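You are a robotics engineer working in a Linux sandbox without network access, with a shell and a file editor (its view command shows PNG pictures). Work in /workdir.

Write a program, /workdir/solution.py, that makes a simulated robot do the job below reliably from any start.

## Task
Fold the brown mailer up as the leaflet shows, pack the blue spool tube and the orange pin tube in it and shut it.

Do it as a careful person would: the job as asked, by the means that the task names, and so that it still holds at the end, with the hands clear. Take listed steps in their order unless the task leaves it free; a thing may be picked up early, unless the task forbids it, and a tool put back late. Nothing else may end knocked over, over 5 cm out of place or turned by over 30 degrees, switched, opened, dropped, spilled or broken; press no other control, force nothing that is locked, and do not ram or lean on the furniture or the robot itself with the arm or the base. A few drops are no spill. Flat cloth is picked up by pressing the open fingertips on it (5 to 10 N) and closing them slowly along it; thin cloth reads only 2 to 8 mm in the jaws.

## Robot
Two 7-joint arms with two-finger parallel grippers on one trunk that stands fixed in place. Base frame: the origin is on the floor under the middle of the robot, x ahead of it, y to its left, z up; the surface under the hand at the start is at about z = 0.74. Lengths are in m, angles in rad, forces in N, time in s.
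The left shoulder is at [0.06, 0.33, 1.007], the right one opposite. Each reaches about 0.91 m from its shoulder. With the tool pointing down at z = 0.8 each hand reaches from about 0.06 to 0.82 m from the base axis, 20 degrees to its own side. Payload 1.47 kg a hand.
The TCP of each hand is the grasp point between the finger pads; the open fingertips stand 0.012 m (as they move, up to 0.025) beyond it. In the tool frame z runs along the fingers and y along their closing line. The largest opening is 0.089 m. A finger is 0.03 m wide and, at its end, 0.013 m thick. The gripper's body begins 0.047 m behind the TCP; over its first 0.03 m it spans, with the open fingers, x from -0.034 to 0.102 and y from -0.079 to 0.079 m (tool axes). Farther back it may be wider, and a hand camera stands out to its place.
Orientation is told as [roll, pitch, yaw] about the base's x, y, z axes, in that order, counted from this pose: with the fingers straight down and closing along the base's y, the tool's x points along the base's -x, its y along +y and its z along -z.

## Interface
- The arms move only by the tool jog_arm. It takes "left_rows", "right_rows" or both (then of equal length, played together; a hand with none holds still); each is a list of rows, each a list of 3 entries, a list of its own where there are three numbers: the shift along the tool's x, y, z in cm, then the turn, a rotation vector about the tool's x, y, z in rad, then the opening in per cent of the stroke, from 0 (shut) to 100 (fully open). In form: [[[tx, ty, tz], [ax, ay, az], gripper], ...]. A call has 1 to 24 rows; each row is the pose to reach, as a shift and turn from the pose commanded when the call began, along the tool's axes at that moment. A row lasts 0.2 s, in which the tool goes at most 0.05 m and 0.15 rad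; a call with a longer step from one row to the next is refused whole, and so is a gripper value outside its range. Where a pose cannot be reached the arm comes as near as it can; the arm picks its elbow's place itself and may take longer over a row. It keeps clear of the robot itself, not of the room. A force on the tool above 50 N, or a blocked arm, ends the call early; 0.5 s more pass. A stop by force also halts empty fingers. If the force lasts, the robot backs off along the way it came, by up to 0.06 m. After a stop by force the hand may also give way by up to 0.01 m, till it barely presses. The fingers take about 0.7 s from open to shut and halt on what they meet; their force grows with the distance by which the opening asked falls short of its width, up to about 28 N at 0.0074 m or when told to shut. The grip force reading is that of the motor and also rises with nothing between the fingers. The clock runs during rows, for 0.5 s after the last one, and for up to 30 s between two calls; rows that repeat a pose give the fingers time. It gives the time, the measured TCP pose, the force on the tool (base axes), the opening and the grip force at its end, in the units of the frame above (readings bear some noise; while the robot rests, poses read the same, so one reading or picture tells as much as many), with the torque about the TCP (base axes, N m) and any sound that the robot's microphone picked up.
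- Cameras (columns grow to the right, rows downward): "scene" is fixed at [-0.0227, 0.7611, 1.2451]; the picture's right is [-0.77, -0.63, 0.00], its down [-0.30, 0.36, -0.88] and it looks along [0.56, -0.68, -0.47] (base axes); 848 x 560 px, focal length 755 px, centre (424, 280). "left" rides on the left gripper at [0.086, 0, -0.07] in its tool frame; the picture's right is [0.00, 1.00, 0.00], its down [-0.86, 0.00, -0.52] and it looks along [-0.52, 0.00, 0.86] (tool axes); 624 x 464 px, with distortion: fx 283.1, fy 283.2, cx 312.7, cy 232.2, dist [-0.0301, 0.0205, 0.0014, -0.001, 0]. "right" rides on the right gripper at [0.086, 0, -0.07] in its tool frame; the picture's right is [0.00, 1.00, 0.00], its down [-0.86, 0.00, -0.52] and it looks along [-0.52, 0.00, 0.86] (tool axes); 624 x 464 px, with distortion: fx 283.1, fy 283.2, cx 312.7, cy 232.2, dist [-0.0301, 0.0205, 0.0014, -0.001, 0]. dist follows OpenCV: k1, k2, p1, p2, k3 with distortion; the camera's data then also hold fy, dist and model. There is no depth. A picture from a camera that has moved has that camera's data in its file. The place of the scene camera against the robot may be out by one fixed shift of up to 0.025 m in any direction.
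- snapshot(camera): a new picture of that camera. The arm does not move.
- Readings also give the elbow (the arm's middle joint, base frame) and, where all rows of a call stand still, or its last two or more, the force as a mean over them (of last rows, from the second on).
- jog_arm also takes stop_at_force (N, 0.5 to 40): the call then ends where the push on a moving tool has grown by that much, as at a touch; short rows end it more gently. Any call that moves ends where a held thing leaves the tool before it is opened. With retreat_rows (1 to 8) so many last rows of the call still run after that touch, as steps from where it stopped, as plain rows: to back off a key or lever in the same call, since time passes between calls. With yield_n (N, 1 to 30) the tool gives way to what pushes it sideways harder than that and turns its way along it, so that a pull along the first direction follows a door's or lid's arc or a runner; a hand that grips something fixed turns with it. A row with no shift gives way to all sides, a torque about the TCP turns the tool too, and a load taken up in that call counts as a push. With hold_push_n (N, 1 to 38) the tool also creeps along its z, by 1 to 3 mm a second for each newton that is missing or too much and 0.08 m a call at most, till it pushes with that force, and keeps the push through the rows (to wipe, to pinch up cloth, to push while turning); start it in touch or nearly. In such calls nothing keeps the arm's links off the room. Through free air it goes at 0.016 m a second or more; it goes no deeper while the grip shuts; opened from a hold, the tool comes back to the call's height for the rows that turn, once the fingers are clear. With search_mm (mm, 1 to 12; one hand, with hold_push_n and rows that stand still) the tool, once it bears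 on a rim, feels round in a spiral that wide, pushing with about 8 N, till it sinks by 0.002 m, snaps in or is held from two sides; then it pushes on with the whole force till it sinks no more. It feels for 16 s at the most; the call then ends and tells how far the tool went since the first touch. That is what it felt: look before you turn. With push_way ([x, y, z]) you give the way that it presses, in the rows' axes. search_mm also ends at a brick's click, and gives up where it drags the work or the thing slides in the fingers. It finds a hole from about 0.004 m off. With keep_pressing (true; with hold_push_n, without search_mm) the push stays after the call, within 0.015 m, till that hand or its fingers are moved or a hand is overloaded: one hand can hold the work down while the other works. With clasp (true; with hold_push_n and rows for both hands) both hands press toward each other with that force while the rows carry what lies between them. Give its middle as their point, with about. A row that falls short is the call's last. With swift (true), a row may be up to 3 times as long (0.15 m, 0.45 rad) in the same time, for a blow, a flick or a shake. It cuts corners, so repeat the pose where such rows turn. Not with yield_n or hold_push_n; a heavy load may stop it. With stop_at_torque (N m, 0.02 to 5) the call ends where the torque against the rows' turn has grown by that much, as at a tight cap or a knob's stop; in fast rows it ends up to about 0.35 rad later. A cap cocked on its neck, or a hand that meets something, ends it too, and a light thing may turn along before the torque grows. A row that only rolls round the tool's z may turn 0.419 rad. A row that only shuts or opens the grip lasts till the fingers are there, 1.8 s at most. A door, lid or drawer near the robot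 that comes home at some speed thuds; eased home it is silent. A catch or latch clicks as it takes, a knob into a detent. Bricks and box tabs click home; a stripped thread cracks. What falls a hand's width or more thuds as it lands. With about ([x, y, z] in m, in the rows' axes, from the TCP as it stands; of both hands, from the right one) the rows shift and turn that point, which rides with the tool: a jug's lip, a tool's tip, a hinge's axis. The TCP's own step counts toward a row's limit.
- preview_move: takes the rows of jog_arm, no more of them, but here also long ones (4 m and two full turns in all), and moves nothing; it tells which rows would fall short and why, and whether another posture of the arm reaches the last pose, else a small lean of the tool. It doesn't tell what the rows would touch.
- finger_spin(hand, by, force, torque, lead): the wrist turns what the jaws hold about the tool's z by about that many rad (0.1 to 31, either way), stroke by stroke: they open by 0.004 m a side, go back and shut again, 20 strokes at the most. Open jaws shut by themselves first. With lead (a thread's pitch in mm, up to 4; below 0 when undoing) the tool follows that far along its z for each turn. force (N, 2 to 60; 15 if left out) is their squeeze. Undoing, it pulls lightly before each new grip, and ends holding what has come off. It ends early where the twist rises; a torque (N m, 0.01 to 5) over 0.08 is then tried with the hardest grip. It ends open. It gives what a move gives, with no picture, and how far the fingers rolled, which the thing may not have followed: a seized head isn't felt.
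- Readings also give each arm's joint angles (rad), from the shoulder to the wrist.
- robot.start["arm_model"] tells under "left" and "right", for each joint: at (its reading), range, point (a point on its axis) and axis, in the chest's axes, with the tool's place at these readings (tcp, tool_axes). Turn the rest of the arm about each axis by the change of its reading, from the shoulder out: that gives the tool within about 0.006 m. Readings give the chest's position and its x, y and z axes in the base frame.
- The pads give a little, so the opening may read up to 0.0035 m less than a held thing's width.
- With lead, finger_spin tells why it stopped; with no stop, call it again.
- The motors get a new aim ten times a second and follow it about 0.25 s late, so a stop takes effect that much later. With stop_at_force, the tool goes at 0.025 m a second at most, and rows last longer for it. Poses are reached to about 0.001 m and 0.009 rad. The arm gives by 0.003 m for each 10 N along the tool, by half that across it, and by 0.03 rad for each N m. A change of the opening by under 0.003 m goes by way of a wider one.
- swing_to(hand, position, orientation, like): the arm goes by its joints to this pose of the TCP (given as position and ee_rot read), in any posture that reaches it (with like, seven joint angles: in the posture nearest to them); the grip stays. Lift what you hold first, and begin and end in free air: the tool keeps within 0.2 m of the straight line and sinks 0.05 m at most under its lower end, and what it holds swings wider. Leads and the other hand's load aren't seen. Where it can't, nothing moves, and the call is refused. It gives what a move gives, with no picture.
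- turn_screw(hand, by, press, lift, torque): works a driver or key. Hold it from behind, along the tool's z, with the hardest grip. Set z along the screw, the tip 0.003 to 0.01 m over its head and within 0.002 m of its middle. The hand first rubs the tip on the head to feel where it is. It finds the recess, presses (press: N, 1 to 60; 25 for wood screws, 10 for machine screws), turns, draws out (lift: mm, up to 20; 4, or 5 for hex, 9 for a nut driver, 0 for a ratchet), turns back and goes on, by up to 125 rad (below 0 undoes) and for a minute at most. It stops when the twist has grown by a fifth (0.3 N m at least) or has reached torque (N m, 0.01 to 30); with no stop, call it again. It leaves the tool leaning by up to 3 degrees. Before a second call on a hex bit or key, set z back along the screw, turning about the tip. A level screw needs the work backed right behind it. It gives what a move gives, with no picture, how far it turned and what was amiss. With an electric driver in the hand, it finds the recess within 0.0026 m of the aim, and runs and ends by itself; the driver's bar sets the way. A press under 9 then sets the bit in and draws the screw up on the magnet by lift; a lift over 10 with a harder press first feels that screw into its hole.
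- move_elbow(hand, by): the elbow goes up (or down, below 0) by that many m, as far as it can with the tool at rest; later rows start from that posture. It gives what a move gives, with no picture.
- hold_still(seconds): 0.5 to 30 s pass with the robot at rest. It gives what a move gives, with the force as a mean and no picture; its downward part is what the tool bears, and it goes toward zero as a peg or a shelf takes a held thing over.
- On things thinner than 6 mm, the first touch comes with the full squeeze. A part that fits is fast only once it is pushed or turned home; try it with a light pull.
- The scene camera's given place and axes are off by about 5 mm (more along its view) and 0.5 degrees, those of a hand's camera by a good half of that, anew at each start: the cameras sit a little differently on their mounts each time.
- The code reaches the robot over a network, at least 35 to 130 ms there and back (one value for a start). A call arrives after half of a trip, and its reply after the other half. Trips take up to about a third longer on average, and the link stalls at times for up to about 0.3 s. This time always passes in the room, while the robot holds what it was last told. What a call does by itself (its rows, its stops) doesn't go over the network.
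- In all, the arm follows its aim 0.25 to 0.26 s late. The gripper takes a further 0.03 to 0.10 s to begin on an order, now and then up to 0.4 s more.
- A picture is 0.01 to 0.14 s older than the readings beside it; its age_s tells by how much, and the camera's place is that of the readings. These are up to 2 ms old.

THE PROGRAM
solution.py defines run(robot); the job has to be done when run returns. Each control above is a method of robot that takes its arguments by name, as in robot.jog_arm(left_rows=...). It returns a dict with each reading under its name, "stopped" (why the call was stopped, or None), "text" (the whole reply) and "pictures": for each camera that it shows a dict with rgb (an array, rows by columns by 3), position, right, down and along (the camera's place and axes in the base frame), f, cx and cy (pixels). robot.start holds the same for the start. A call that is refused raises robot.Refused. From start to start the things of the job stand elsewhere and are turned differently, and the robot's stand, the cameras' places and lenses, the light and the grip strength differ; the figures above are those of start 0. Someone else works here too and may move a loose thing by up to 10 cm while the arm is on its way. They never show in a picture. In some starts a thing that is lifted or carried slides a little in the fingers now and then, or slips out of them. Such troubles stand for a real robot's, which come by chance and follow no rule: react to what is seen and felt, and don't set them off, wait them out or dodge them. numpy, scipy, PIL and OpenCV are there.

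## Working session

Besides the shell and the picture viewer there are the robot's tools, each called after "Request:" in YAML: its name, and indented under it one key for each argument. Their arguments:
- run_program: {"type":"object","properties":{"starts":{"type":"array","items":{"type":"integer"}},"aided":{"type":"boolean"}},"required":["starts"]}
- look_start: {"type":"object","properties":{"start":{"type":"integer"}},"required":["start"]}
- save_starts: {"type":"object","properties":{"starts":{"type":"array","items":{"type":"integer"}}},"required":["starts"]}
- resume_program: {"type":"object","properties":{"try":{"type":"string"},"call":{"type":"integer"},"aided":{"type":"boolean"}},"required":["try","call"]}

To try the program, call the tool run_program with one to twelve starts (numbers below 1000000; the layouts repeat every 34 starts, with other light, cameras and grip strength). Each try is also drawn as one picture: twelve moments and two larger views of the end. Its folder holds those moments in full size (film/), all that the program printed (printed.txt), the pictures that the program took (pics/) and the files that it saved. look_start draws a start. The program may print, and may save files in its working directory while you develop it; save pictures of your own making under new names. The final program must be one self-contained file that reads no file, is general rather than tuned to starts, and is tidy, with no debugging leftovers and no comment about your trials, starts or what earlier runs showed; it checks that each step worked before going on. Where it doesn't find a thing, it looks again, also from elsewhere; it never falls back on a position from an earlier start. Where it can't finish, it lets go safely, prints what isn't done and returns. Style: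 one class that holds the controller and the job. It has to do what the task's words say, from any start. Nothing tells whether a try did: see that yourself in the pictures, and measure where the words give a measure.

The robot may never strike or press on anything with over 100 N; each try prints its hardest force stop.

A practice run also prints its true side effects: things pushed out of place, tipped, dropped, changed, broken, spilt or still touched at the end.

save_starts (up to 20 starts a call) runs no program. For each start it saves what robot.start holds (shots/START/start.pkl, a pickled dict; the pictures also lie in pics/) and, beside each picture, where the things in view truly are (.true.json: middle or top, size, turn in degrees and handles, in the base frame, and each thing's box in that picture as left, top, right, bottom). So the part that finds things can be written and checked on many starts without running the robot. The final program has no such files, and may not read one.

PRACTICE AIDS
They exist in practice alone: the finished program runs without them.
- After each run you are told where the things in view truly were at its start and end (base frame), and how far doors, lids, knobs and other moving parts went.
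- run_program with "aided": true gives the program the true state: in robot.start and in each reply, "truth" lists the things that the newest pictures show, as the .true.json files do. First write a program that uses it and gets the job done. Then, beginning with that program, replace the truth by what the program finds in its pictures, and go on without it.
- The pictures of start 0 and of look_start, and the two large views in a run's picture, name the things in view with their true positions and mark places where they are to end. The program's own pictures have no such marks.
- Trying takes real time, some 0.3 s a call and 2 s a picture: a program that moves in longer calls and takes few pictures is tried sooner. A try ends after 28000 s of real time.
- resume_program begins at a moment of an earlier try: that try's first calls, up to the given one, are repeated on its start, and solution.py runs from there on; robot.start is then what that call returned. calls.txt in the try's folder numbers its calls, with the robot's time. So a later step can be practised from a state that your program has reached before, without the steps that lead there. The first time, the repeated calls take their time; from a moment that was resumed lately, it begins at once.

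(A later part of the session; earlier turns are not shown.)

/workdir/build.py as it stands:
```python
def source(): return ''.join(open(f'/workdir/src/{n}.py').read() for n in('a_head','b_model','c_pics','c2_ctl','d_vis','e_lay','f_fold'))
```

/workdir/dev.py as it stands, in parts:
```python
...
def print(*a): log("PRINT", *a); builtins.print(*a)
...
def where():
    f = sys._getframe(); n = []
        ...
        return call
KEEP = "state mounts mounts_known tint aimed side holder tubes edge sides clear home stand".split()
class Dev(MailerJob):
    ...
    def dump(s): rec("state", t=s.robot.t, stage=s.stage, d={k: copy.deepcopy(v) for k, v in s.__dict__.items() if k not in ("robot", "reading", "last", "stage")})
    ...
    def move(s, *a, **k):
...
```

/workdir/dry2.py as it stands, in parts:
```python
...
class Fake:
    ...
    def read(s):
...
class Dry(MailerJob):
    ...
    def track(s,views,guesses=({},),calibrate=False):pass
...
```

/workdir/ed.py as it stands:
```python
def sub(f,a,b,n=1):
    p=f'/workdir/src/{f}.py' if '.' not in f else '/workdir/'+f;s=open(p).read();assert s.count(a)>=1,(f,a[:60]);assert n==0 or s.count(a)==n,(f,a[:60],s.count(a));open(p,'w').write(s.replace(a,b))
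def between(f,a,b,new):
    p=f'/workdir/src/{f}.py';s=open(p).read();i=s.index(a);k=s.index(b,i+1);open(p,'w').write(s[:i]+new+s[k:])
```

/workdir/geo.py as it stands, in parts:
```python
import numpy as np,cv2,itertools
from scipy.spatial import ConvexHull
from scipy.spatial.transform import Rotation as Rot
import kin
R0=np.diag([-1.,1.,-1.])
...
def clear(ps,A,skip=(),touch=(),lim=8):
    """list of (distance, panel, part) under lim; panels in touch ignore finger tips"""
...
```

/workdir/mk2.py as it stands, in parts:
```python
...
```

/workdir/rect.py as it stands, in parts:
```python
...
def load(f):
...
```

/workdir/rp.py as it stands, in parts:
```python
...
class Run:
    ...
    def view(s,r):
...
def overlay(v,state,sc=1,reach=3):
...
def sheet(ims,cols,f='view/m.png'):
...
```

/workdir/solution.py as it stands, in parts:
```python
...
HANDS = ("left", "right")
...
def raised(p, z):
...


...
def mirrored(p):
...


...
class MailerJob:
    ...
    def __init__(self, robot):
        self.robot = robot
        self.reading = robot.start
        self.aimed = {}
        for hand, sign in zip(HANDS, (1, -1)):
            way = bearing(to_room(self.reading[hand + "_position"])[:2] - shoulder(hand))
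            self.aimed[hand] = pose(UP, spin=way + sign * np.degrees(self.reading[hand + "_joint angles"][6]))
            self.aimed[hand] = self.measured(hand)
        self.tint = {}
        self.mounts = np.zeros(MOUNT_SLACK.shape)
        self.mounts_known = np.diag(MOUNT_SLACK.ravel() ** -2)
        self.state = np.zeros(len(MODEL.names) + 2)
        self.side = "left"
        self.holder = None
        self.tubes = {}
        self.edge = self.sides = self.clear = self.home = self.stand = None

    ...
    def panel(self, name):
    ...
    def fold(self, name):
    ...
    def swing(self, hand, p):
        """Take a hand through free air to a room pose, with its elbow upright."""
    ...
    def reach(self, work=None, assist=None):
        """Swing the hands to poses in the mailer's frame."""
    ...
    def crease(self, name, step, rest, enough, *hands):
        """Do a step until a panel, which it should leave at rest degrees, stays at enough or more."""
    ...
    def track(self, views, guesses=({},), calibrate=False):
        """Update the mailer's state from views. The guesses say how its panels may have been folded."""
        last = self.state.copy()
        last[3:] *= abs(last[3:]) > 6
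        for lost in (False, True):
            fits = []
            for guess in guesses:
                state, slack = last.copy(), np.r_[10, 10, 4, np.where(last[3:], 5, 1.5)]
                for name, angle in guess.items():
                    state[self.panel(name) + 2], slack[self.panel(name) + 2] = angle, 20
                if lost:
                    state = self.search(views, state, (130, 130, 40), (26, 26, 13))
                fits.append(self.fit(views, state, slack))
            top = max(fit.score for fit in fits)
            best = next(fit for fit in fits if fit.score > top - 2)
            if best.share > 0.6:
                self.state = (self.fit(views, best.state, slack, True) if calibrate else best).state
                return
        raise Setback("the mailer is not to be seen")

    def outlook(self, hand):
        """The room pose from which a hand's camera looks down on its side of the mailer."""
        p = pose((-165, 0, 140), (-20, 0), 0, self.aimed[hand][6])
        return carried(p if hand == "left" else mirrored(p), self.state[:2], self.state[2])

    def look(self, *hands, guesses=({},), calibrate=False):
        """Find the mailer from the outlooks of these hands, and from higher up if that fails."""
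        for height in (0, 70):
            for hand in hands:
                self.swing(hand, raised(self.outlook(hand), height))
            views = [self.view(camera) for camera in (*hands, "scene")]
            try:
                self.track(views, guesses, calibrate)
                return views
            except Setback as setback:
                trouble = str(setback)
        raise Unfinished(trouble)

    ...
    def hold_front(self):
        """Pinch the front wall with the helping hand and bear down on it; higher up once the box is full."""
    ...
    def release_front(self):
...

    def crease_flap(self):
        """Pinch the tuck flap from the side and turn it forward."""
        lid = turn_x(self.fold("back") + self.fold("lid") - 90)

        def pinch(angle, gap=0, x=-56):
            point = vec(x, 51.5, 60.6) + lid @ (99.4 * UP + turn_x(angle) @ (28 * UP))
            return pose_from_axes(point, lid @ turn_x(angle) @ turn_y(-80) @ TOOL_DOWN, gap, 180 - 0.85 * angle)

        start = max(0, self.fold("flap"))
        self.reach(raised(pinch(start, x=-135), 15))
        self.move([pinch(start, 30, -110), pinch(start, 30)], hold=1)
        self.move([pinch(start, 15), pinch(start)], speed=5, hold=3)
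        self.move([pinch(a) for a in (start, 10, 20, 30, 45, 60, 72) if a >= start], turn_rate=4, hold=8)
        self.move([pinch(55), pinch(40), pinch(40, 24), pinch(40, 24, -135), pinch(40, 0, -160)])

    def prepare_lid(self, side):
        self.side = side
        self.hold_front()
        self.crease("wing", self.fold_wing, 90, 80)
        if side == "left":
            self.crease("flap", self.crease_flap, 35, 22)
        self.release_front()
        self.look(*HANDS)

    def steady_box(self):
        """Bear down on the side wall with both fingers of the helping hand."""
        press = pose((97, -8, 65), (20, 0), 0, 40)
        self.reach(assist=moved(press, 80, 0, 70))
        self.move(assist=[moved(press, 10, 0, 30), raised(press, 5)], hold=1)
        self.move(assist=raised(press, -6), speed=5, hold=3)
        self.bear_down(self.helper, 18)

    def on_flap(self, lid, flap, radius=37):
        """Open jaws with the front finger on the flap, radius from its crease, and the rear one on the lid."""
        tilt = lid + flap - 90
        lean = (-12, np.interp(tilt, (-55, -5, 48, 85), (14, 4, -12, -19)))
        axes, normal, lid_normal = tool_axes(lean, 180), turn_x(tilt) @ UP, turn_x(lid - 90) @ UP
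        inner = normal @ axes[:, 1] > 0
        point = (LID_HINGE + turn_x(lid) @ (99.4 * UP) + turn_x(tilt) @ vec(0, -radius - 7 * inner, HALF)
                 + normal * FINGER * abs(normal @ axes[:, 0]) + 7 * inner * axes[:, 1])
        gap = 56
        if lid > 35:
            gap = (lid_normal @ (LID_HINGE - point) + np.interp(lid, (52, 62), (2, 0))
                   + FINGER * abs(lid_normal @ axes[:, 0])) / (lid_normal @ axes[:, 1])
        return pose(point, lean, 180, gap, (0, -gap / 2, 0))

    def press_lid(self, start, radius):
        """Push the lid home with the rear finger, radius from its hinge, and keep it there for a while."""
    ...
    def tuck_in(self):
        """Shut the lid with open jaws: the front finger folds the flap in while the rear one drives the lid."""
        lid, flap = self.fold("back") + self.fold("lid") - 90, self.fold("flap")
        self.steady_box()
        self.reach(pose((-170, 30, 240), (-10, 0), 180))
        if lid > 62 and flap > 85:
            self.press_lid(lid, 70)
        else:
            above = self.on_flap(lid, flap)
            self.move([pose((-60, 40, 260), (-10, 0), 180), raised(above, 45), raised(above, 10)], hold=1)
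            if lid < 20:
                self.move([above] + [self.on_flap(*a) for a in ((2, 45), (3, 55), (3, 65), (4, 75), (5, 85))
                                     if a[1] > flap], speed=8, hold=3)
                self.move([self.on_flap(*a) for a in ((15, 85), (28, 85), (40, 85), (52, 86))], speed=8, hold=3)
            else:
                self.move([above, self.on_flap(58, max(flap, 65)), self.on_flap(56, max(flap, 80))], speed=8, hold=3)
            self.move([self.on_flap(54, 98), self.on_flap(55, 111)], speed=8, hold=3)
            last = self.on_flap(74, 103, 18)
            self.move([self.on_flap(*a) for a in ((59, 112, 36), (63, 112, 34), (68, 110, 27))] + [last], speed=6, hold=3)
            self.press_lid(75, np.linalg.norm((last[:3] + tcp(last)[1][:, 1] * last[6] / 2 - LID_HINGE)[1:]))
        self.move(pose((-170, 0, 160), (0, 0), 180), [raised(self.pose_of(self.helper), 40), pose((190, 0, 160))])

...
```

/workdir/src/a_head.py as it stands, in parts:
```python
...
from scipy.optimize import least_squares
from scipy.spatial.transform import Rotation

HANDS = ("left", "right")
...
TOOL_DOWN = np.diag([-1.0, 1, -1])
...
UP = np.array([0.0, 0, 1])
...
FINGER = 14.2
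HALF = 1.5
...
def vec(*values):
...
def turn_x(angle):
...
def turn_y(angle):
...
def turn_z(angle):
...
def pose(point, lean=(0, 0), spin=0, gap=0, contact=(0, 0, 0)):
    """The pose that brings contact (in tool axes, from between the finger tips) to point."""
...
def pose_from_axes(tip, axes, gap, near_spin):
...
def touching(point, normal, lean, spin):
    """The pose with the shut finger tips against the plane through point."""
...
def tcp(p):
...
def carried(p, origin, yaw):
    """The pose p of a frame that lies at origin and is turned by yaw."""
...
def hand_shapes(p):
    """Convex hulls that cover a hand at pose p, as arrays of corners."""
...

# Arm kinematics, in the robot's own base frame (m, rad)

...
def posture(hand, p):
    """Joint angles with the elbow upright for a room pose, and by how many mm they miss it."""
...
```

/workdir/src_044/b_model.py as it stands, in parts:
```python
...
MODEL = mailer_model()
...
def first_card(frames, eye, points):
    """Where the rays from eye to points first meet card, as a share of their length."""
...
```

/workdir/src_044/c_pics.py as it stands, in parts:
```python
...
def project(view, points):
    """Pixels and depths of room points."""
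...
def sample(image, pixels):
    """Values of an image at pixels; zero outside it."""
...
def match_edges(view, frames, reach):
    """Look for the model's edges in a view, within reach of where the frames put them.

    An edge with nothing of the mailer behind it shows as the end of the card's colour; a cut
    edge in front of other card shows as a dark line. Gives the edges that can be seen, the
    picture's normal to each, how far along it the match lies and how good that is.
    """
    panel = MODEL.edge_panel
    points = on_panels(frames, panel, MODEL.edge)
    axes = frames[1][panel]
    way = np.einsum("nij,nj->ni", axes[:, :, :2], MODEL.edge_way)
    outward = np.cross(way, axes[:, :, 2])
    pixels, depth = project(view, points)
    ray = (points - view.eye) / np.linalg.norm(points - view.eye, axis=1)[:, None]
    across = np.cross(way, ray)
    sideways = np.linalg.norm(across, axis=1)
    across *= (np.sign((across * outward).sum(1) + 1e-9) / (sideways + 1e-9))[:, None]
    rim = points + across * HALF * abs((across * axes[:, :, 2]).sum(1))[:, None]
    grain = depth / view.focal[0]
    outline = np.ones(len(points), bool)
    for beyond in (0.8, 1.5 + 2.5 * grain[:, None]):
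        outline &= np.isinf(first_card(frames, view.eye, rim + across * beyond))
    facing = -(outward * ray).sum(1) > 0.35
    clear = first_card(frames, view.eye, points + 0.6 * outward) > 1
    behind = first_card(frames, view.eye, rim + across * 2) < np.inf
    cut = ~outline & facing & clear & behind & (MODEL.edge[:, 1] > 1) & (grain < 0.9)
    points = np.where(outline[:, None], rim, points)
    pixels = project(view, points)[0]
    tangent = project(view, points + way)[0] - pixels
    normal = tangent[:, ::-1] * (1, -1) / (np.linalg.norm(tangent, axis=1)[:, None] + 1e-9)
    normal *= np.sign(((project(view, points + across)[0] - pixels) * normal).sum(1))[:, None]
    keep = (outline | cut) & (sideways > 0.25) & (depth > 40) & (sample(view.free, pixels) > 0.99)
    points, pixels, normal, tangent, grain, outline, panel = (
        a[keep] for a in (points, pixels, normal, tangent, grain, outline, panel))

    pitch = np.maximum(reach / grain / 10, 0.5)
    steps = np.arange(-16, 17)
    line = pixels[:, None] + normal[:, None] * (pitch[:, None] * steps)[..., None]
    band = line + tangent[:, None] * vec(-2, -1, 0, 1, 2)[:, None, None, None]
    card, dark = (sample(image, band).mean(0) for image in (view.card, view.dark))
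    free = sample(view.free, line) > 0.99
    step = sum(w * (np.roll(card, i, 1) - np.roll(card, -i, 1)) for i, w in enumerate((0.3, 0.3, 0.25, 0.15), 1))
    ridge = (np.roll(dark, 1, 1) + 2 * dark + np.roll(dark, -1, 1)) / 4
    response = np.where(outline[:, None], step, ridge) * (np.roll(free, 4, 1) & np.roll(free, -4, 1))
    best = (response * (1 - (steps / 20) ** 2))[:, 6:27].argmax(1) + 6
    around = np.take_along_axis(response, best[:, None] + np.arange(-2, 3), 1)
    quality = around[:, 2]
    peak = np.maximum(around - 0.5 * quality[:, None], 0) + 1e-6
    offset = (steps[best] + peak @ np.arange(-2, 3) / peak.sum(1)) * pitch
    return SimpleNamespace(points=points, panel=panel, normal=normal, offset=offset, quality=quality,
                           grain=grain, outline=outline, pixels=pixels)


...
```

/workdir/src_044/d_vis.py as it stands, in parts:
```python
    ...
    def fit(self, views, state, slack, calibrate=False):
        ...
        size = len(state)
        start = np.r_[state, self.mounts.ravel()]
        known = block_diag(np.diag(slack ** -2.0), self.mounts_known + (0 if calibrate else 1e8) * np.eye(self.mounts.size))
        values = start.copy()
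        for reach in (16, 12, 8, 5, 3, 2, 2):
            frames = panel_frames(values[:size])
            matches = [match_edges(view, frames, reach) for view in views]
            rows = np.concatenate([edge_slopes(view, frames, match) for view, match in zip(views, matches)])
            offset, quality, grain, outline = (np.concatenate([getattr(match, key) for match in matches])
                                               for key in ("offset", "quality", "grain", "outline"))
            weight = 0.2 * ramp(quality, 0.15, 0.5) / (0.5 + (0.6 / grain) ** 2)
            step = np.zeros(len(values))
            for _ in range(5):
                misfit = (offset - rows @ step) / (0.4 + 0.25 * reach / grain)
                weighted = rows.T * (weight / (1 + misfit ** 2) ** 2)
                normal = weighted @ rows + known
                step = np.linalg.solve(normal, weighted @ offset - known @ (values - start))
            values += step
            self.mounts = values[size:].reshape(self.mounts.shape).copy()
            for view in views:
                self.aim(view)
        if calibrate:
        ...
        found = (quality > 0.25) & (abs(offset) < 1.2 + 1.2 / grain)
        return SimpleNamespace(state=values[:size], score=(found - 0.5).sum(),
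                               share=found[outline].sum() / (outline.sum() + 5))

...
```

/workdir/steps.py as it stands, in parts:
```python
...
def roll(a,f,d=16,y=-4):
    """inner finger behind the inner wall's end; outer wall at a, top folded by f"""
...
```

```bash
cd /workdir; python3 - <<'EOF'
from ed import *
sub('a_head','from scipy.spatial.transform import Rotation\n','from scipy.spatial import ConvexHull\nfrom scipy.spatial.transform import Rotation\n')
sub('a_head','''# Arm kinematics''','''def clearance(p, points):
    """How far the points stay from a hand at pose p; below zero where they are inside it."""
    hulls = (ConvexHull(shape).equations for shape in hand_shapes(p))
    return min((points @ planes[:, :3].T + planes[:, 3]).max(1).min() for planes in hulls)


# Arm kinematics''')
EOF
cat > t13.py <<'EOF'
import build,geo
exec(build.source())
np.set_printoptions(precision=0,suppress=True,linewidth=200)
def G(p): t,ax=tcp(p);return t,ax,p[6]/.888
A=dict(fw=90,bw=90,lfe=90,rfe=90,lbe=90,rbe=90,lo=90,lt=90,li=90,ro=90,rt=90,ri=90,rw=90)
helper=pose((30,-51.5,36),(5,0),0)
if __name__=='__main__':
  for r,tilt,x in((28,80,-56),(33,76,-56),(33,72,-56)):
    print('pinch',r,tilt)
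    for a,g,xx in [(0,30,-110),(0,30,x)]+[(a,3,x) for a in(0,45,72,90,108)]+[(60,24,x),(60,24,-110)]:
        pt=vec(xx,51.5,60.6)+99.4*UP+turn_x(a)@(r*UP);p=pose_from_axes(pt,turn_x(a)@turn_y(-tilt)@TOOL_DOWN,g,180-.85*a)
        q,e=posture('left',carried(p,(-20,490),0))
        print(a,g,p[3:6],[(d,n,k) for d,n,k in geo.clear(G(p),dict(A,tuck=a),lim=15) if n!='tuck'][:3],'hh',round(geo.hh(G(p),G(helper))[0]),np.round(q*100),round(e))
  print('wing')
  def push(angle):
    def at(*values): return np.interp(angle, (0, 30, 60, 90, 130, 165), values)
    axes = turn_z(angle)
    point = vec(-77, 51.5, 60.6 + at(47, 47, 50, 52, 55, 55)) + axes @ vec(-at(45, 45, 40, 38, 38, 38), HALF, 0)
    lean, spin = (at(-28, -34, -36, -40, -45, -45), at(18, 4, -6, -12, -18, -24)), at(186, 210, 200, 185, 180, 180)
    if angle <= 30: return pose(point, lean, spin, contact=(FINGER, -12.7, -5))
    return touching(point, axes[:, 1], lean, spin)
  for a in(0,30,60,90,110,130,145,160): print(a,[[(d,n,k) for d,n,k in geo.clear(G(push(a)),dict(A,tuck=t,lw=a),lim=25) if n=='tuck'][:1] for t in(0,60,68)])
EOF
python3 t13.py
```

```text
pinch 28 80
0 30 [-80.  -0. 180.] [] hh 96 [-13.  41.   0. 206. 136. 151.  66.] 0
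0 30 [-80.  -0. 180.] [(np.float64(13.6), 'lid', 'tip')] hh 68 [ -1.  40.   0. 208. 146. 144.  67.] 0
0 3 [-80.  -0. 180.] [(np.float64(11.2), 'lid', 'tip')] hh 66 [ -1.  40.   0. 208. 146. 144.  67.] 0
45 3 [-82. -10. 142.] [(np.float64(11.2), 'lid', 'tip')] hh 42 [ -0.  33.   0. 226. 161. 140. -24.] 0
72 3 [-86. -14. 117.] [(np.float64(11.2), 'lid', 'tip')] hh 39 [ -1.  37.   0. 231. 169. 145. -80.] 0
90 3 [-89. -16. 100.] [(np.float64(11.2), 'lid', 'tip'), (np.float64(13.2), 'lw', 'body')] hh 44 [  -2.   42.    0.  230.  171.  151. -116.] 0
108 3 [-92. -15.  82.] [(np.float64(0.2), 'lw', 'body'), (np.float64(6.8), 'lid', 'tip')] hh 39 [  -3.   50.    0.  227.  171.  157. -151.] 0
60 24 [-84. -13. 128.] [(np.float64(11.2), 'lid', 'tip')] hh 38 [ -1.  34.   0. 230. 166. 142. -55.] 0
60 24 [-84. -13. 128.] [] hh 90 [-15.  35.   0. 228. 153. 149. -54.] 0
pinch 33 76
0 30 [-76.  -0. 180.] [] hh 96 [-11.  36.   0. 207. 132. 146.  71.] 0
0 30 [-76.  -0. 180.] [] hh 70 [  1.  35.   0. 208. 142. 138.  72.] 0
0 3 [-76.  -0. 180.] [] hh 67 [  1.  35.   0. 208. 142. 138.  72.] 0
45 3 [-79. -14. 144.] [] hh 40 [  2.  25.   0. 232. 164. 132. -22.] 0
72 3 [-83. -20. 121.] [] hh 36 [  1.  30.   0. 239. 176. 140. -82.] 0
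90 3 [-87. -22. 104.] [] hh 41 [  -1.   38.    0.  238.  179.  148. -120.] 0
108 3 [-92. -22.  86.] [(np.float64(5.5), 'lw', 'body'), (np.float64(10.2), 'lid', 'tip')] hh 36 [  -3.   48.    0.  234.  179.  158. -156.] 0
60 24 [-81. -18. 131.] [] hh 36 [  2.  26.   0. 237. 171. 135. -55.] 0
60 24 [-81. -18. 131.] [] hh 89 [-13.  27.  -0. 236. 158. 143. -54.] 0
pinch 33 72
0 30 [-72.  -0. 180.] [] hh 96 [-10.  32.   0. 208. 129. 140.  75.] 0
0 30 [-72.  -0. 180.] [(np.float64(14.5), 'lid', 'tip')] hh 69 [  3.  31.   0. 209. 138. 132.  77.] 0
0 3 [-72.  -0. 180.] [(np.float64(14.5), 'lid', 'tip')] hh 67 [  3.  31.   0. 209. 138. 132.  77.] 0
45 3 [-75. -17. 147.] [(np.float64(14.5), 'lid', 'tip')] hh 42 [  5.  19.   0. 237. 168. 123. -21.] 0
72 3 [-81. -25. 124.] [(np.float64(14.5), 'lid', 'tip')] hh 38 [  4.  24.  -0. 244. 183. 134. -83.] 0
90 3 [-86. -28. 108.] [(np.float64(14.5), 'lid', 'tip')] hh 43 [   1.   34.   -0.  244.  188.  146. -123.] 0
108 3 [-91. -28.  90.] [(np.float64(9.5), 'lw', 'body'), (np.float64(10.5), 'lid', 'tip')] hh 38 [  -1.   47.   -0.  239.  187.  159. -160.] 0
60 24 [-78. -22. 134.] [(np.float64(14.5), 'lid', 'tip')] hh 36 [  4.  20.   0. 242. 177. 128. -56.] 0
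60 24 [-78. -22. 134.] [] hh 88 [-11.  21.  -0. 242. 164. 136. -55.] 0
wing
0 [[], [], []]
30 [[], [], []]
60 [[], [], []]
90 [[], [], []]
110 [[], [(np.float64(19.1), 'tuck', 'finger')], [(np.float64(18.3), 'tuck', 'finger')]]
130 [[(np.float64(20.7), 'tuck', 'body')], [(np.float64(10.7), 'tuck', 'finger')], [(np.float64(9.4), 'tuck', 'finger')]]
145 [[(np.float64(14.3), 'tuck', 'body')], [(np.float64(5.3), 'tuck', 'finger')], [(np.float64(3.7), 'tuck', 'finger')]]
160 [[(np.float64(8.8), 'tuck', 'body')], [(np.float64(-0.2), 'tuck', 'finger')], [(np.float64(-1.6), 'tuck', 'finger')]]
```

```bash
cd /workdir; cat > /tmp/p2.py <<'EOF'
import sys; sys.path.insert(0,'/workdir')
from ed import *
sub('d_vis','''        last = self.state.copy()
        last[3:] *= abs(last[3:]) > 6
''','''        last = self.state.copy()
        bent = abs(last[3:]) > 6
        bent[self.panel("lid") - 1] |= self.fold("back") > 60
        last[3:] *= bent
''')
sub('d_vis','np.where(last[3:], 5, 1.5)','np.where(bent, 5, 1.5)')
between('d_vis','    def outlook(self, hand):','    def look(','')
sub('d_vis','''"""Find the mailer from the outlooks of these hands, and from higher up if that fails."""''','''"""Find the mailer with these hands' cameras, each from its own side, and from higher up if that fails."""''')
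sub('d_vis','''                self.swing(hand, raised(self.outlook(hand), height))
''','''                p = raised(self.outlook, height)
                self.swing(hand, carried(p if hand == "left" else mirrored(p), self.state[:2], self.state[2]))
''')
sub('c2_ctl','''        self.holder = None
''','''        self.holder = None
        self.outlook = pose((-165, 0, 140), (-20, 0), 0)
''')
sub('f_fold','at(47, 47, 50, 52, 55, 55)','at(47, 47, 50, 51, 51, 50)')
between('f_fold','    def crease_flap(self):','    def steady_box','''    def crease_flap(self):
        """Pinch the tuck flap from the side and turn it forward: far enough to go in, but still springy."""
        lid = turn_x(self.fold("back") + self.fold("lid") - 90)

        def pinch(angle, gap=0, x=-54):
            point = vec(x, 51.5, 60.6) + lid @ (99.4 * UP + turn_x(angle) @ (31 * UP))
            return pose_from_axes(point, lid @ turn_x(angle) @ turn_y(-75) @ TOOL_DOWN, gap, 180 - 0.85 * angle)

        start = max(0, self.fold("flap"))
        self.reach(raised(pinch(start, x=-135), 15))
        self.move([pinch(start, 30, -110), pinch(start, 30)], hold=1)
        self.move([pinch(start, 15), pinch(start)], speed=5, hold=3)
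        self.move([pinch(a) for a in (start, 15, 30, 45, 60, 75, 90, 108) if a >= start], turn_rate=4, hold=8)
        self.move([pinch(85), pinch(62), pinch(62, 24), pinch(62, 24, -135), pinch(62, 0, -165)])

    def prepare_lid(self, side):
        self.side = side
        self.outlook = pose((-170, 0, 285), (-33, 0), 180)
        self.hold_front()
        if side == "left":
            self.crease("flap", self.crease_flap, 58, 48)
        self.crease("wing", self.fold_wing, 90, 80)
        self.release_front()
        self.look(*HANDS)

''')
sub('f_fold','def on_flap(self, lid, flap, radius=37):','def on_flap(self, lid, flap, radius=39):')
sub('f_fold','        if lid > 35:\n','        if lid > 10:\n')
between('f_fold','            if lid < 20:','            self.press_lid(75','''            if lid < 20:
                self.move([above] + [self.on_flap(lid + 2, a) for a in (70, 80, 92, 106) if a > flap], speed=8, hold=3)
                self.move([self.on_flap(a, 108) for a in (15, 28, 40, 50) if a > lid], speed=8, hold=3)
            else:
                self.move([above] + [self.on_flap(54, a) for a in (70, 85, 100) if a > flap], speed=8, hold=3)
            self.move(self.on_flap(55, 114, 37), speed=6, hold=3)
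            self.move([self.on_flap(59, 114, 36), self.on_flap(63, 114, 34)], speed=6, hold=3)
            last = self.on_flap(74, 103, 18)
            self.move([self.on_flap(68, 111, 27), last], speed=6, hold=3)
''')
sub('dev.py','"state mounts mounts_known tint aimed side holder tubes edge sides clear home stand"','"state"')
EOF
python3 /tmp/p2.py; grep "^==" runs/047_start3/log.txt | tail -5; python3 mk2.py watch=tuck_in,press_lid,crease_flap from=047_start3:$(grep "^== 8" runs/047_start3/log.txt | sed 's/.* t=\([0-9]*\).*/\1/'); python3 -m py_compile solution.py; cat t12.py | cut -c1-220; cat rp.py | cut -c1-220
```

```text
== 6 pack the orange pin tube t=558 real=1501
== 7 fold the right wing t=591 real=1564
== 8 fold the left wing and the flap t=641 real=1705
== 9 shut the lid t=715 real=1918
== end t=896 real=2355
resume 047_start3 t 640.9 stage 8 call ['341', '640.9', 's', 'swing_to']
exec(open('rp.py').read())
def retrack(run,t0=0,t1=9999,fix=None):
    R=Run(run);prev=None
    for T in R.T:
        if not t0<=T['t']<=t1 or len(T['guesses'])<2: continue
        j=R.at(T['t']-.5);j.mounts=T['mounts'];j.side=T['side'];views=[R.view(k) for k in T['keys']];j.state=T['state'].copy();a=time.time()
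        try: j.track(views,fix(T['guesses']) if fix else T['guesses'])
        except Setback: print('FAIL',end=' ')
        old=[r for r in R.R if r['kind']=='truth' and abs(r['t']-T['t'])<3][0]['est'];ps=[j.panel(n)+2 for n in T['guesses'][0]]
        print(f"{T['t']:.0f}",*(f"{SHORT[MODEL.names[p-2]]} {j.state[p]:.0f}/{old[p]:.0f}/{T['true'][p]:.0f}" for p in ps),end=' | ')
    print()
if __name__=='__main__':
    for s in sys.argv[1:]: retrack(s)
"""offline replay of recorded views with the current source"""
import sys,glob,build,pickle,time
exec(build.source())
from mk2 import records
np.set_printoptions(precision=1,suppress=True,linewidth=200)
SHORT=dict(zip(MODEL.names[1:],"fw bw lid tuck lfe lbe lw lo lt li rfe rbe rw ro rt ri".split()))
f1=lambda v:'('+' '.join(f'{x:.1f}' for x in v)+')'
class Run:
    def __init__(s,run):
        s.run=run;s.R=list(records(run));s.V=[r for r in s.R if r['kind']=='view'];s.T=[r for r in s.R if r['kind']=='track'];s.S=[r for r in s.R if r['kind']=='state'];s.pics={}
        s.files=sorted(glob.glob(f'runs/{run}/pics/*.png'),key=lambda f:int(f.split('/')[-1].split('_')[0]))
        s.job=MailerJob(SimpleNamespace(start=s.V[0]['reading']))
    def rgb(s,key):
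        while key not in s.pics:
            f=s.files.pop(0);s.pics[int(cv2.imread(f).astype(np.int64).sum())]=f
        return cv2.imread(s.pics[key])[...,::-1]
    def view(s,r):
        if not isinstance(r,dict):r=[v for v in s.V if v['key']==r][0]
        s.job.reading=r['reading'];s.job.aimed=dict(r['aimed']);s.job.tint=s.job.tint or dict(s.V[-1]['tint'])
        v=s.job.view(r['camera'],dict(r['meta'],rgb=s.rgb(r['key'])));v.rec=r;return v
    def at(s,t):
        s.job.__dict__.update([r for r in s.S if r['t']<=t][-1]['d']);return s.job
def overlay(v,state,sc=1,reach=3):
    im=np.exp(v.light)[...,None]*np.exp(np.stack([-(v.yellow+.3),0*v.red,v.red+.17],-1))
    im=(255*np.clip(im/190,0,1)**.8*(.6+.4*v.free[...,None])).astype('u1');im=cv2.resize(im,None,fx=sc,fy=sc,interpolation=cv2.INTER_CUBIC)
    m=match_edges(v,panel_frames(state),reach)
    for p,n,o,q,ol,g in zip(m.pixels,m.normal,m.offset,m.quality,m.outline,m.grain):
        good=q>.25 and abs(o)<1.2+1.2/g
        cv2.circle(im,tuple(((p+.5)*sc*16-8).astype(int).tolist()),20,((0,255,0) if ol else (255,255,0)) if good else ((0,0,255) if ol else (255,0,255)),-1,cv2.LINE_AA,4)
    return im
def sheet(ims,cols,f='view/m.png'):
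    h=max(a.shape[0] for a in ims);w=max(a.shape[1] for a in ims);out=np.zeros((h*((len(ims)+cols-1)//cols),w*cols,3),'u1')
    for i,a in enumerate(ims): out[i//cols*h:i//cols*h+a.shape[0],i%cols*w:i%cols*w+a.shape[1]]=a
    cv2.imwrite(f,out)
def folds(est,true): return ' '.join(f"{SHORT[n]}={a:.0f}"+(f"/{b:.0f}" if abs(a-b)>2.5 else '?' if np.isnan(b) else '') for n,a,b in zip(MODEL.names[1:],est[3:],true[3:]) if abs(a-b)>2.5 or not(abs(a)<2.5 or abs(a-90)<2
```

```bash
cd /workdir; cat > t14.py <<'EOF'
exec(open('rp.py').read())
E=[]
for run in sys.argv[1:]:
    R=Run(run)
    for T in R.T:
        old=[r for r in R.R if r['kind']=='truth' and r['t']>=T['t']-.01][0]['est']
        if old[4]<60 or T['t']>520 or np.isnan(T['true'][4:6]).any(): continue
        j=R.at(T['t']-.5);j.mounts=T['mounts'];j.side=T['side'];views=[R.view(k) for k in T['keys']];j.state=T['state'].copy()
        g=min(T['guesses'],key=lambda g:sum(abs(old[j.panel(n)+2]-a) for n,a in g.items()))
        try: j.track(views,[g])
        except Setback: print('FAIL');continue
        E.append(np.r_[(old-T['true'])[[1,4,5]],(j.state-T['true'])[[1,4,5]],T['true'][4:6]])
E=np.array(E);np.save('/tmp/t14.npy',E);print(len(E));print(np.nanmean(E,0),np.nanstd(E,0),np.nanmax(abs(E),0),sep='\n')
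EOF
(OMP_NUM_THREADS=1 python3 t14.py 047_start{1,2,3,4,5,6,8,9} > /tmp/t14.txt 2>&1 &) 
```

```text
(no output)
```

Request:
resume_program:
  try: "047_start3"
  call: 341
  aided: true

```text
start 3: the program ran to its end; ended at 753 s after 55 calls; force stops 0; side effects: none; picture: runs/048_start3/film.png
truly, at the start (base frame, m): brown mailer middle [0.614, -0.039, 0.741], turned -122.0 degrees; blue spool tube middle [0.547, 0.287, 0.753], turned 88.0 degrees; brown mailer inside top [0.617, -0.041, 0.743], turned -122.0 degrees; orange pin tube middle [0.614, -0.266, 0.753], turned -28.0 degrees; brown mailer left front ear middle [0.603, 0.094, 0.741], turned to -0.0 degrees (shut 90.0, open 0.0); brown mailer right inner wall middle [0.518, -0.194, 0.741], turned to -0.0 degrees (shut 90.0, open 0.0); brown mailer right wall top middle [0.534, -0.167, 0.741], turned to -0.0 degrees (shut 90.0, open 0.0); brown mailer right front ear middle [0.49, -0.088, 0.741], turned to -0.0 degrees (shut 90.0, open 0.0); brown mailer left inner wall middle [0.71, 0.116, 0.741], turned to -0.0 degrees (shut 90.0, open 0.0); brown mailer left wall top middle [0.693, 0.089, 0.741], turned to -0.0 degrees (shut 90.0, open 0.0); brown mailer right outer wall middle [0.552, -0.139, 0.741], turned to -0.0 degrees (shut 90.0, open 0.0); brown mailer left outer wall middle [0.676, 0.061, 0.741], turned to -0.0 degrees (shut 90.0, open 0.0); brown mailer front wall middle [0.545, 0.003, 0.741], turned to 0.0 degrees (shut 90.0, open 0.0); brown mailer right back ear middle [0.625, -0.172, 0.741], turned to 0.0 degrees (shut 90.0, open 0.0); brown mailer left back ear middle [0.738, 0.01, 0.741], turned to 0.0 degrees (shut 90.0, open 0.0); brown mailer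 right lid wing middle [0.699, -0.207, 0.741], turned to 0.0 degrees (shut 90.0, open 0.0)
truly, at the end (base frame, m): brown mailer middle [0.5, 0.023, 0.741], turned -89.0 degrees; blue spool tube middle [0.513, 0.018, 0.756], turned 90.0 degrees; brown mailer inside top [0.504, 0.023, 0.743], turned -89.0 degrees; orange pin tube middle [0.475, 0.022, 0.756], turned 91.0 degrees; brown mailer tuck flap middle [0.536, 0.023, 0.918], turned to 48.6 degrees (shut 90.0, open 0.0); brown mailer right lid wing middle [0.533, -0.054, 0.851], turned to 89.1 degrees (shut 90.0, open 0.0); brown mailer lid middle [0.553, 0.024, 0.85], turned to -1.3 degrees (shut 90.0, open 0.0); brown mailer right wall top middle [0.502, -0.063, 0.8], turned to 92.9 degrees (shut 90.0, open 0.0); brown mailer front wall middle [0.449, 0.022, 0.771], turned to 89.8 degrees (shut 90.0, open 0.0); brown mailer right front ear middle [0.473, -0.063, 0.77], turned to 89.4 degrees (shut 90.0, open 0.0); brown mailer right inner wall middle [0.502, -0.059, 0.771], turned to 86.4 degrees (shut 90.0, open 0.0); brown mailer left lid wing middle [0.531, 0.099, 0.851], turned to 92.6 degrees (shut 90.0, open 0.0); brown mailer right outer wall middle [0.502, -0.066, 0.771], turned to 89.5 degrees (shut 90.0, open 0.0); brown mailer right back ear middle [0.531, -0.062, 0.77], turned to 89.4 degrees (shut 90.0, open 0.0); brown mailer left wall top middle [0.499, 0.108, 0.8], turned to 92.9 degrees (shut 90.0, open 0.0); brown mailer back wall middle [0.552, 0.024, 0.771], turned to 89.8 degrees (shut 90.0, open 0.0)
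truly, parts that move: brown mailer left front ear turns from 90 (shut) to 0 (open) degrees: -0 at the start, -4.2 to 158.4 on the way, 89.4 at the end; brown mailer right inner wall turns from 90 (shut) to 0 (open) degrees: -0 at the start, -0 to 108.7 on the way, 86.4 at the end; brown mailer right wall top turns from 90 (shut) to 0 (open) degrees: -0 at the start, -0.3 to 99.1 on the way, 92.9 at the end; brown mailer right front ear turns from 90 (shut) to 0 (open) degrees: -0 at the start, -4.2 to 156.3 on the way, 89.4 at the end; brown mailer left inner wall turns from 90 (shut) to 0 (open) degrees: -0 at the start, -0 to 109.2 on the way, 86.4 at the end; brown mailer left wall top turns from 90 (shut) to 0 (open) degrees: -0 at the start, -0 to 99.4 on the way, 92.9 at the end; brown mailer right outer wall turns from 90 (shut) to 0 (open) degrees: -0 at the start, -0 to 90.4 on the way, 89.5 at the end; brown mailer left outer wall turns from 90 (shut) to 0 (open) degrees: -0 at the start, -0 to 90.4 on the way, 89.5 at the end
Stopped: the wing panel does not stay folded. Not done: fold the left wing and the flap, shut the lid.
```

```bash
cd /workdir; cat /tmp/t14.txt; cat > f.sed <<'EOF'
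s/ [lr][tio]=90\/[0-9]*//g; s/ [lr][fb]e=90[?\/][0-9]*//g; s/; the commanded pose is now.*//; s/stopped in row/row/; s/the held thing left the tool/LEFT/; s/  watch//; s/tuck_in://; s/press_lid:/P/; s/the force on the tool passed its limit at//; s/(the readings are.*//
EOF
sed -f f.sed runs/048_start3/log.txt | cut -c1-170; ls runs/048_start3/pics | grep png | tr '\n' ' '
```

```text
120
[ 0.2  0.8 -0.6  0.2  0.5 -0.2 86.7  0.8]
[0.7 0.8 1.2 0.7 0.5 0.6 4.2 1.5]
[ 1.6  2.8  3.9  1.6  2.1  2.3 91.3  4.6]
== 8 fold the left wing and the flap t=642 real=1194
> hold_front l 642
  track 656 (-22.1 500.3 1.2) err(-0.1 0.3 0.2) sh0.98 lo=87?
> crease_flap l 656
 660 crease_flap:1425 d(0 -0 -0) (-1 0 1 89) F(0 0 -1) F(2 -3 9) g30.4
 663 crease_flap:1426 d(0 -0 -0) (-1 0 1 89) F(-3 0 3) F(2 -3 9) g2.8
 672 crease_flap:1427 d(0 -0 -0) (4 106 1 89) F(-4 -1 2) F(1 -3 6) g3.1
 675 crease_flap:1428 d(0 -0 -0) (1 nan 1 89) F(-0 1 0) F(1 -3 7) g0.0
  track 678 (-22.6 501.1 1.1) err(0.4 1.1 0.1) sh0.83 bw=87 tuck=57? lo=87?
> fold_wing l 678
  track 700 (-22.5 501.1 1.1) err(0.5 0.1 0.1) sh0.96 tuck=49? lw=32? lo=87/90
> fold_wing l 700
  track 722 (-22.4 501.1 1.1) err(0.6 0.1 0.1) sh0.98 tuck=48? lw=60? lo=87?
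> fold_wing l 722
  track 744 (-22.4 501.1 1.2) err(0.6 0.1 0.2) sh0.98 tuck=48? lw=36? lo=87?
PRINT Stopped: the wing panel does not stay folded. Not done: fold the left wing and the flap, shut the lid.
== end t=753 real=1500
396_left.png 397_scene.png 400_scene.png 401_right.png 403_scene.png 404_right.png 407_scene.png 408_right.png 410_scene.png 411_right.png 413_left.png 414_scene.png 422_left.png 423_scene.png 431_left.png 432_scene.png 440_left.png 441_scene.png 
```

```bash
cd /workdir; cat > t15.py <<'EOF'
exec(open('rp.py').read())
R=Run(sys.argv[1]);ims=[]
for t in map(float,sys.argv[2:]):
    T=min(R.T,key=lambda T:abs(T['t']-t));j=R.at(T['t']-.5);j.mounts=T['mounts'];j.side=T['side']
    st=[r for r in R.R if r['kind']=='truth' and r['t']>=T['t']-.01][0]['est']
    for k in T['keys']:
        v=R.view(k);im=overlay(v,st,2 if v.camera=='scene' else 1)
        if v.camera=='scene':
            c=(project(v,np.r_[st[:2],90])[0]*2).astype(int);im=im[max(0,c[1]-232):c[1]+232,max(0,c[0]-200):c[0]+200]
        ims.append(im)
sheet(ims,len(T['keys']))
EOF
python3 t15.py 048_start3 678 700
```

```text
(no output)
```

View /workdir/view/m.png

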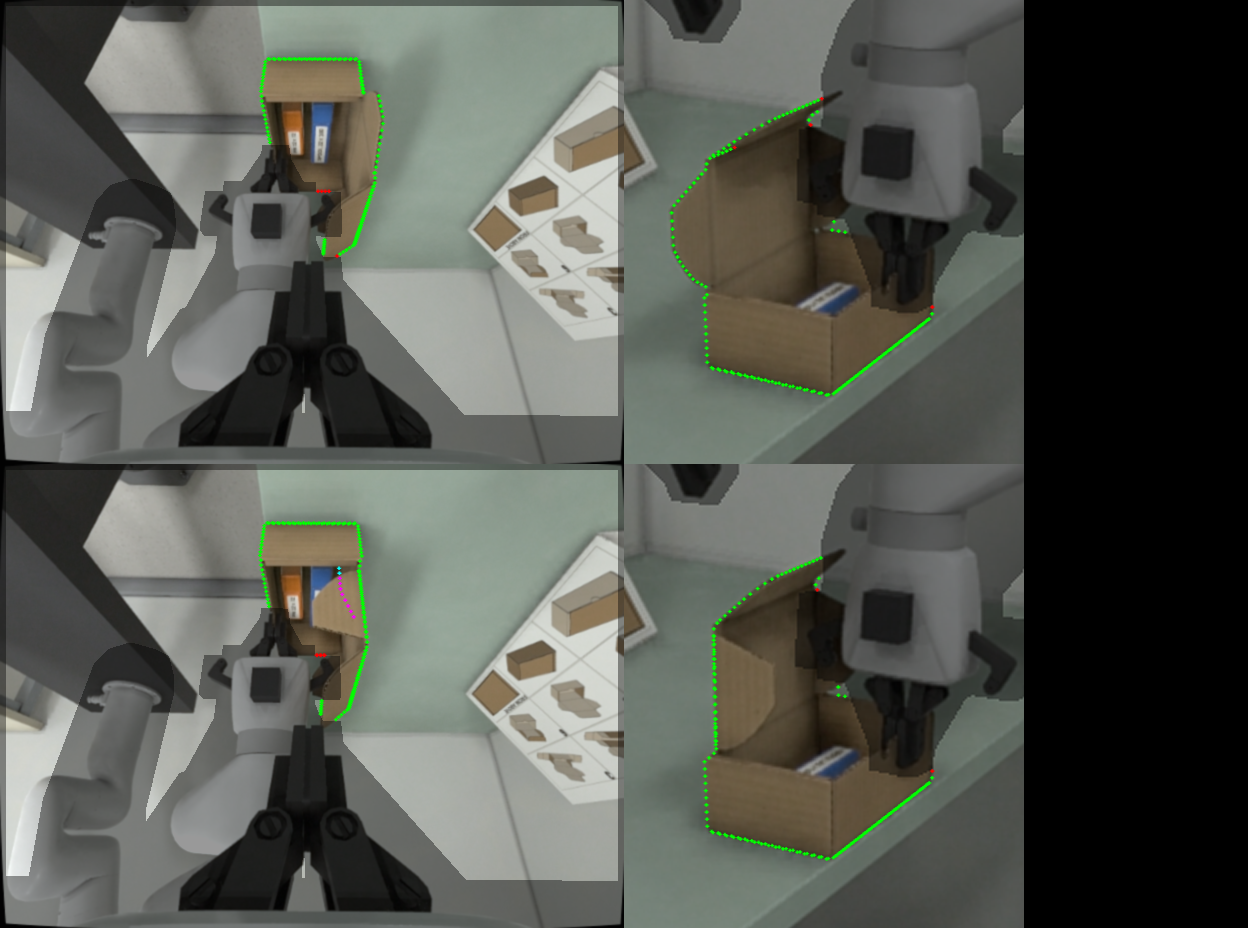

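```bash
cd /workdir; cat > t16.py <<'EOF'
exec(open('rp.py').read())
D={}
for run in sys.argv[1:]:
    R=Run(run);tr=[r for r in R.R if r['kind']=='truth']
    for T in R.T:
        if len(T['guesses'])<2: continue
        R.job.side=T['side'];est=[r for r in tr if r['t']>=T['t']-.01][0]['est'];n=list(T['guesses'][0])[0];p=R.job.panel(n)+2
        true=T['true'][p];
        if np.isnan(true):
            nx=[r['true'][p] for r in tr if r['t']>T['t']+1 and not np.isnan(r['true'][p])];s='?'
        D.setdefault((T['side'][0],n,T['guesses'][0][n]),[]).append(f"{est[p]:.0f}/{true:.0f}".replace('nan','?'))
for k,v in D.items():print(*k,':',*v)
EOF
python3 t16.py 047_start{1,2,3,4,5,6,7,8,9,10,11,15} | grep -v lid
```

```text
l back 42 : 46/46 46/46 47/47 47/47 46/46 45/46 46/47 47/47 46/46 48/48 46/47 47/47
l front 85 : 82/81 81/81 81/81 81/81 81/81 81/81 81/81 82/82 82/82 80/80 82/81 81/81
l back 90 : 91/? 88/? 88/? 91/? 90/? 88/? 89/? 88/? 89/? 89/? 89/? 89/?
l front 90 : 90/90 90/90 89/90 91/90 90/90 90/90 90/90 90/90 90/90 90/90 90/90 91/90 90/90 89/90 90/90 90/90 90/90 89/90 90/90 90/90 91/90 91/90 91/90
l back ear 58 : 67/59 61/62 64/64 60/63 58/60 65/66 63/63 59/60 68/68 69/70 67/69 60/61
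l back ear 85 : 87/87 86/87 89/89 85/86 75/90 71/? 87/88 86/86 85/85 87/? 86/87 87/87 86/87 87/?
l back 89 : 90/89 88/88 88/88 88/88 88/88 91/88 89/89 87/88 88/88 88/88 88/88 88/87 88/88 87/87 88/88 89/88 88/88
l front ear 85 : 90/90 91/92 91/90 93/92 91/91 89/90 93/91 92/92 91/90 91/91 93/93 91/91
l outer 46 : 47/? 46/? 46/? 47/? 47/? 46/? 46/? 46/? 49/? 46/? 48/? 47/?
l outer 90 : 89/90 88/90 89/? 89/90 89/90 89/90 89/90 89/90 89/90 90/90 90/? 89/90
r front 90 : 90/90 89/90 90/90 90/90 90/90 91/90 90/90 91/90 90/90 90/90 91/90 91/90 90/90 90/90 90/90 90/90 91/90 90/90 91/90 89/90 90/90 90/90 90/90
r back ear 58 : 60/67 57/66 59/65 64/65 58/65 62/68 60/67 59/66 61/66 60/66 59/66 59/67
r back ear 85 : 94/95 93/94 91/92 93/92 93/94 94/95 91/95 94/95 92/91 91/90 90/93 96/96
r front ear 85 : 80/91 78/91 79/91 92/91 78/91 95/95 80/92 77/90 92/94 80/93 78/90 94/93 93/93 91/92 79/91
r outer 46 : 70/? 48/46 48/? 52/? 48/? 48/? 47/? 48/46 48/46 48/? 49/? 48/?
r outer 90 : 44/? 90/90 89/90 89/90 89/90 90/90 89/90 88/90 89/90 89/90 89/90 91/90 89/90
r wing 90 : 91/91 92/93 89/90 91/92 90/90 90/92 89/90 93/93 89/90 91/92 92/92
l wing 90 : 90/91 64/92 63/92 92/92 92/93 90/91 91/92 91/92 91/92 90/90 91/91 93/92 91/92
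l flap 35 : 35/? 36/? 38/? 42/? 120/? 36/? 120/37 39/? 35/? 35/? 38/?
```

```bash
cd /workdir; cat > /tmp/p3.py <<'EOF'
import sys; sys.path.insert(0,'/workdir')
from ed import *
sub('c_pics','''    An edge with nothing of the mailer behind it shows as the end of the card's colour; a cut
    edge in front of other card shows as a dark line. Gives the edges that can be seen, the
    picture's normal to each, how far along it the match lies and how good that is.
''','''    An edge with nothing of the mailer behind it shows as the end of the card's colour. In front
    of other card it shows as a dark line where its cut faces the camera, and else as a change
    of shade. Gives the edges that can be seen, the picture's normal to each, how far along it
    the match lies and how good that is.
''')
between('c_pics','    outline = np.ones(len(points), bool)','    pixels = project(view, points)[0]','''    behind = [depth * (first_card(frames, view.eye, rim + across * beyond) - 1)
              for beyond in (0.8, 1.5 + 2.5 * grain[:, None])]
    outline = np.isinf(np.minimum(*behind))
    facing = -(outward * ray).sum(1) > 0.35
    clear = first_card(frames, view.eye, points + 0.6 * outward) > 1
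    cut = facing & clear & np.isfinite(behind[1]) & (MODEL.edge[:, 1] > 1) & (grain < 0.9)
    shaded = ~outline & ~cut & (np.minimum(*behind) > 6)
    points = np.where(cut[:, None], points, rim)
''')
between('c_pics','    keep = (outline | cut)','    pitch = ','''    keep = (outline | cut | shaded) & (sideways > 0.25) & (depth > 40) & (sample(view.free, pixels) > 0.99)
    points, pixels, normal, tangent, grain, outline, shaded, panel = (
        a[keep] for a in (points, pixels, normal, tangent, grain, outline, shaded, panel))

''')
between('c_pics','    card, dark = (','    best = (response','''    card, light, dark = (sample(image, band).mean(0) for image in (view.card, view.light, view.dark))
    free = sample(view.free, line) > 0.99
    step, shade = (sum(w * (np.roll(a, i, 1) - np.roll(a, -i, 1)) for i, w in enumerate((0.3, 0.3, 0.25, 0.15), 1))
                   for a in (card, light))
    ridge = (np.roll(dark, 1, 1) + 2 * dark + np.roll(dark, -1, 1)) / 4
    response = np.select([outline[:, None], shaded[:, None]], [step, abs(shade) / (abs(shade) + 0.2)], ridge)
    response *= np.roll(free, 4, 1) & np.roll(free, -4, 1)
''')
sub('c_pics','outline=outline, pixels=pixels)','outline=outline, shaded=shaded, pixels=pixels)')
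sub('d_vis','''            offset, quality, grain, outline = (np.concatenate([getattr(match, key) for match in matches])
                                               for key in ("offset", "quality", "grain", "outline"))
            weight = 0.2 * ramp''','''            offset, quality, grain, outline, shaded = (np.concatenate([getattr(match, key) for match in matches])
                                                       for key in ("offset", "quality", "grain", "outline", "shaded"))
            weight = np.where(shaded, 0.1, 0.2) * ramp''')
sub('d_vis','score=(found - 0.5).sum(),','score=(found - 0.5 + 0.25 * (shaded & ~found)).sum(),')
EOF
python3 /tmp/p3.py; cat > t17.py <<'EOF'
"""t17.py out runs.. : retrack all multi-guess tracks, store results"""
exec(open('rp.py').read())
D={}
for run in sys.argv[2:]:
    R=Run(run);tr=[r for r in R.R if r['kind']=='truth']
    for T in R.T:
        n=list(T['guesses'][0]);
        if len(T['guesses'])<2 or n[0] in('front','back'): continue
        j=R.at(T['t']-.5);j.mounts=T['mounts'];j.side=T['side'];views=[R.view(k) for k in T['keys']];j.state=T['state'].copy()
        try: j.track(views,T['guesses'])
        except Setback: j.state*=np.nan
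        ps=[j.panel(a)+2 for a in n[:2 if n[0]=='lid' else 1]]
        D.setdefault((T['side'][0],n[0],T['guesses'][0][n[0]]),[]).append((run,T['t'],j.state[ps],T['true'][ps],(j.state-T['true'])[:5]))
pickle.dump(D,open(sys.argv[1],'wb'))
EOF
cat > t18.py <<'EOF'
import pickle,sys,numpy as np
D={}
for f in sys.argv[1:]:
    for k,v in pickle.load(open(f,'rb')).items():D.setdefault(k,[]).extend(v)
for k,v in D.items():print(*k,':',*(','.join(f'{a:.0f}'+('?' if np.isnan(b) else f'/{b:.0f}[{r[0].split("start")[1]}]' if abs(a-b)>4 else '') for a,b in zip(r[2],r[3])) for r in v))
E=np.array([r[4] for v in D.values() for r in v]);print(np.nanmean(E,0).round(1),np.nanstd(E,0).round(1),np.nanmax(abs(E),0).round(1))
EOF
export OMP_NUM_THREADS=1; time (python3 t17.py /tmp/a.pkl 047_start{1,2,3,4,5,6} 048_start3 & python3 t17.py /tmp/b.pkl 047_start{7,8,9,10,11,15}; wait); python3 t18.py /tmp/a.pkl /tmp/b.pkl
```

```text
l back ear 58 : 57 61 64 61 57 65 63 59 67 69 67 60
l back ear 85 : 86 86 88 85 89 86? 87 85 85 86? 86 83/87[10] 85 87?
l front ear 85 : 90 92 91 92 90 90 93 93 90 91 93 91
l outer 46 : 47? 46? 46? 47? 46? 46? 46? 46? 48? 46? 48? 46?
l outer 90 : 89 89 89? 89 89 89 89 89 89 89 90? 89
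r back ear 58 : 60/67[1] 58/66[2] 59/65[3] 64 58/65[5] 62/68[6] 60/67[7] 59/66[8] 60/66[9] 60/66[10] 55/66[11] 60/67[15]
r back ear 85 : 94 93 91 92 93 94 75/95[7] 94 92 91 90 96
r front ear 85 : 80/91[1] 91 113/91[3] 92 78/91[5] 95 80/92[6] 77/90[7] 81/94[7] 80/93[8] 47/90[9] 94 93 91 79/91[15]
r outer 46 : 87? 48 48? 52? 48? 48? 47? 48 48 48? 49? 48?
r outer 90 : 44? 90 89 89 89 90 89 89 89 89 89 87 89
r wing 90 : 91 92 89 91 90 90 89 92 89 91 92
l wing 90 : 90 91 92 92 92 90 91 91 88? 87? 88? 91 90 91 93 91
l flap 35 : 37? 36? 37? 35? 35? 36? 38 39? 34? 35? 37?
l lid 90 : 51,32 52,32 54,31 53,40 53,39 53,40 53,38 54,37 53,37 52,40 52,41 52,43 89/56[5],77/-28[5] 59,102/-16[5] 51/60[5],57/-10[5] 53,38 53,39 53,57 48,76/-31[8] 47/58[8],57/-21[8] 56,59/-21[8] 53,37 54,36 52,47/38[9] 52,42 90/94[10],83 53,40 54,41 83/94[11],90/85[11] 52,39 86/91[15],75/88[15] 88,90
l flap 58 : 58?
[-0.5  0.2  0.1  0.   0.5] [0.8 0.7 0.4 0.6 0.5] [2.4 2.  1.3 5.6 2.1]
real	3m59.949s
user	7m12.676s
sys	0m2.736s
```

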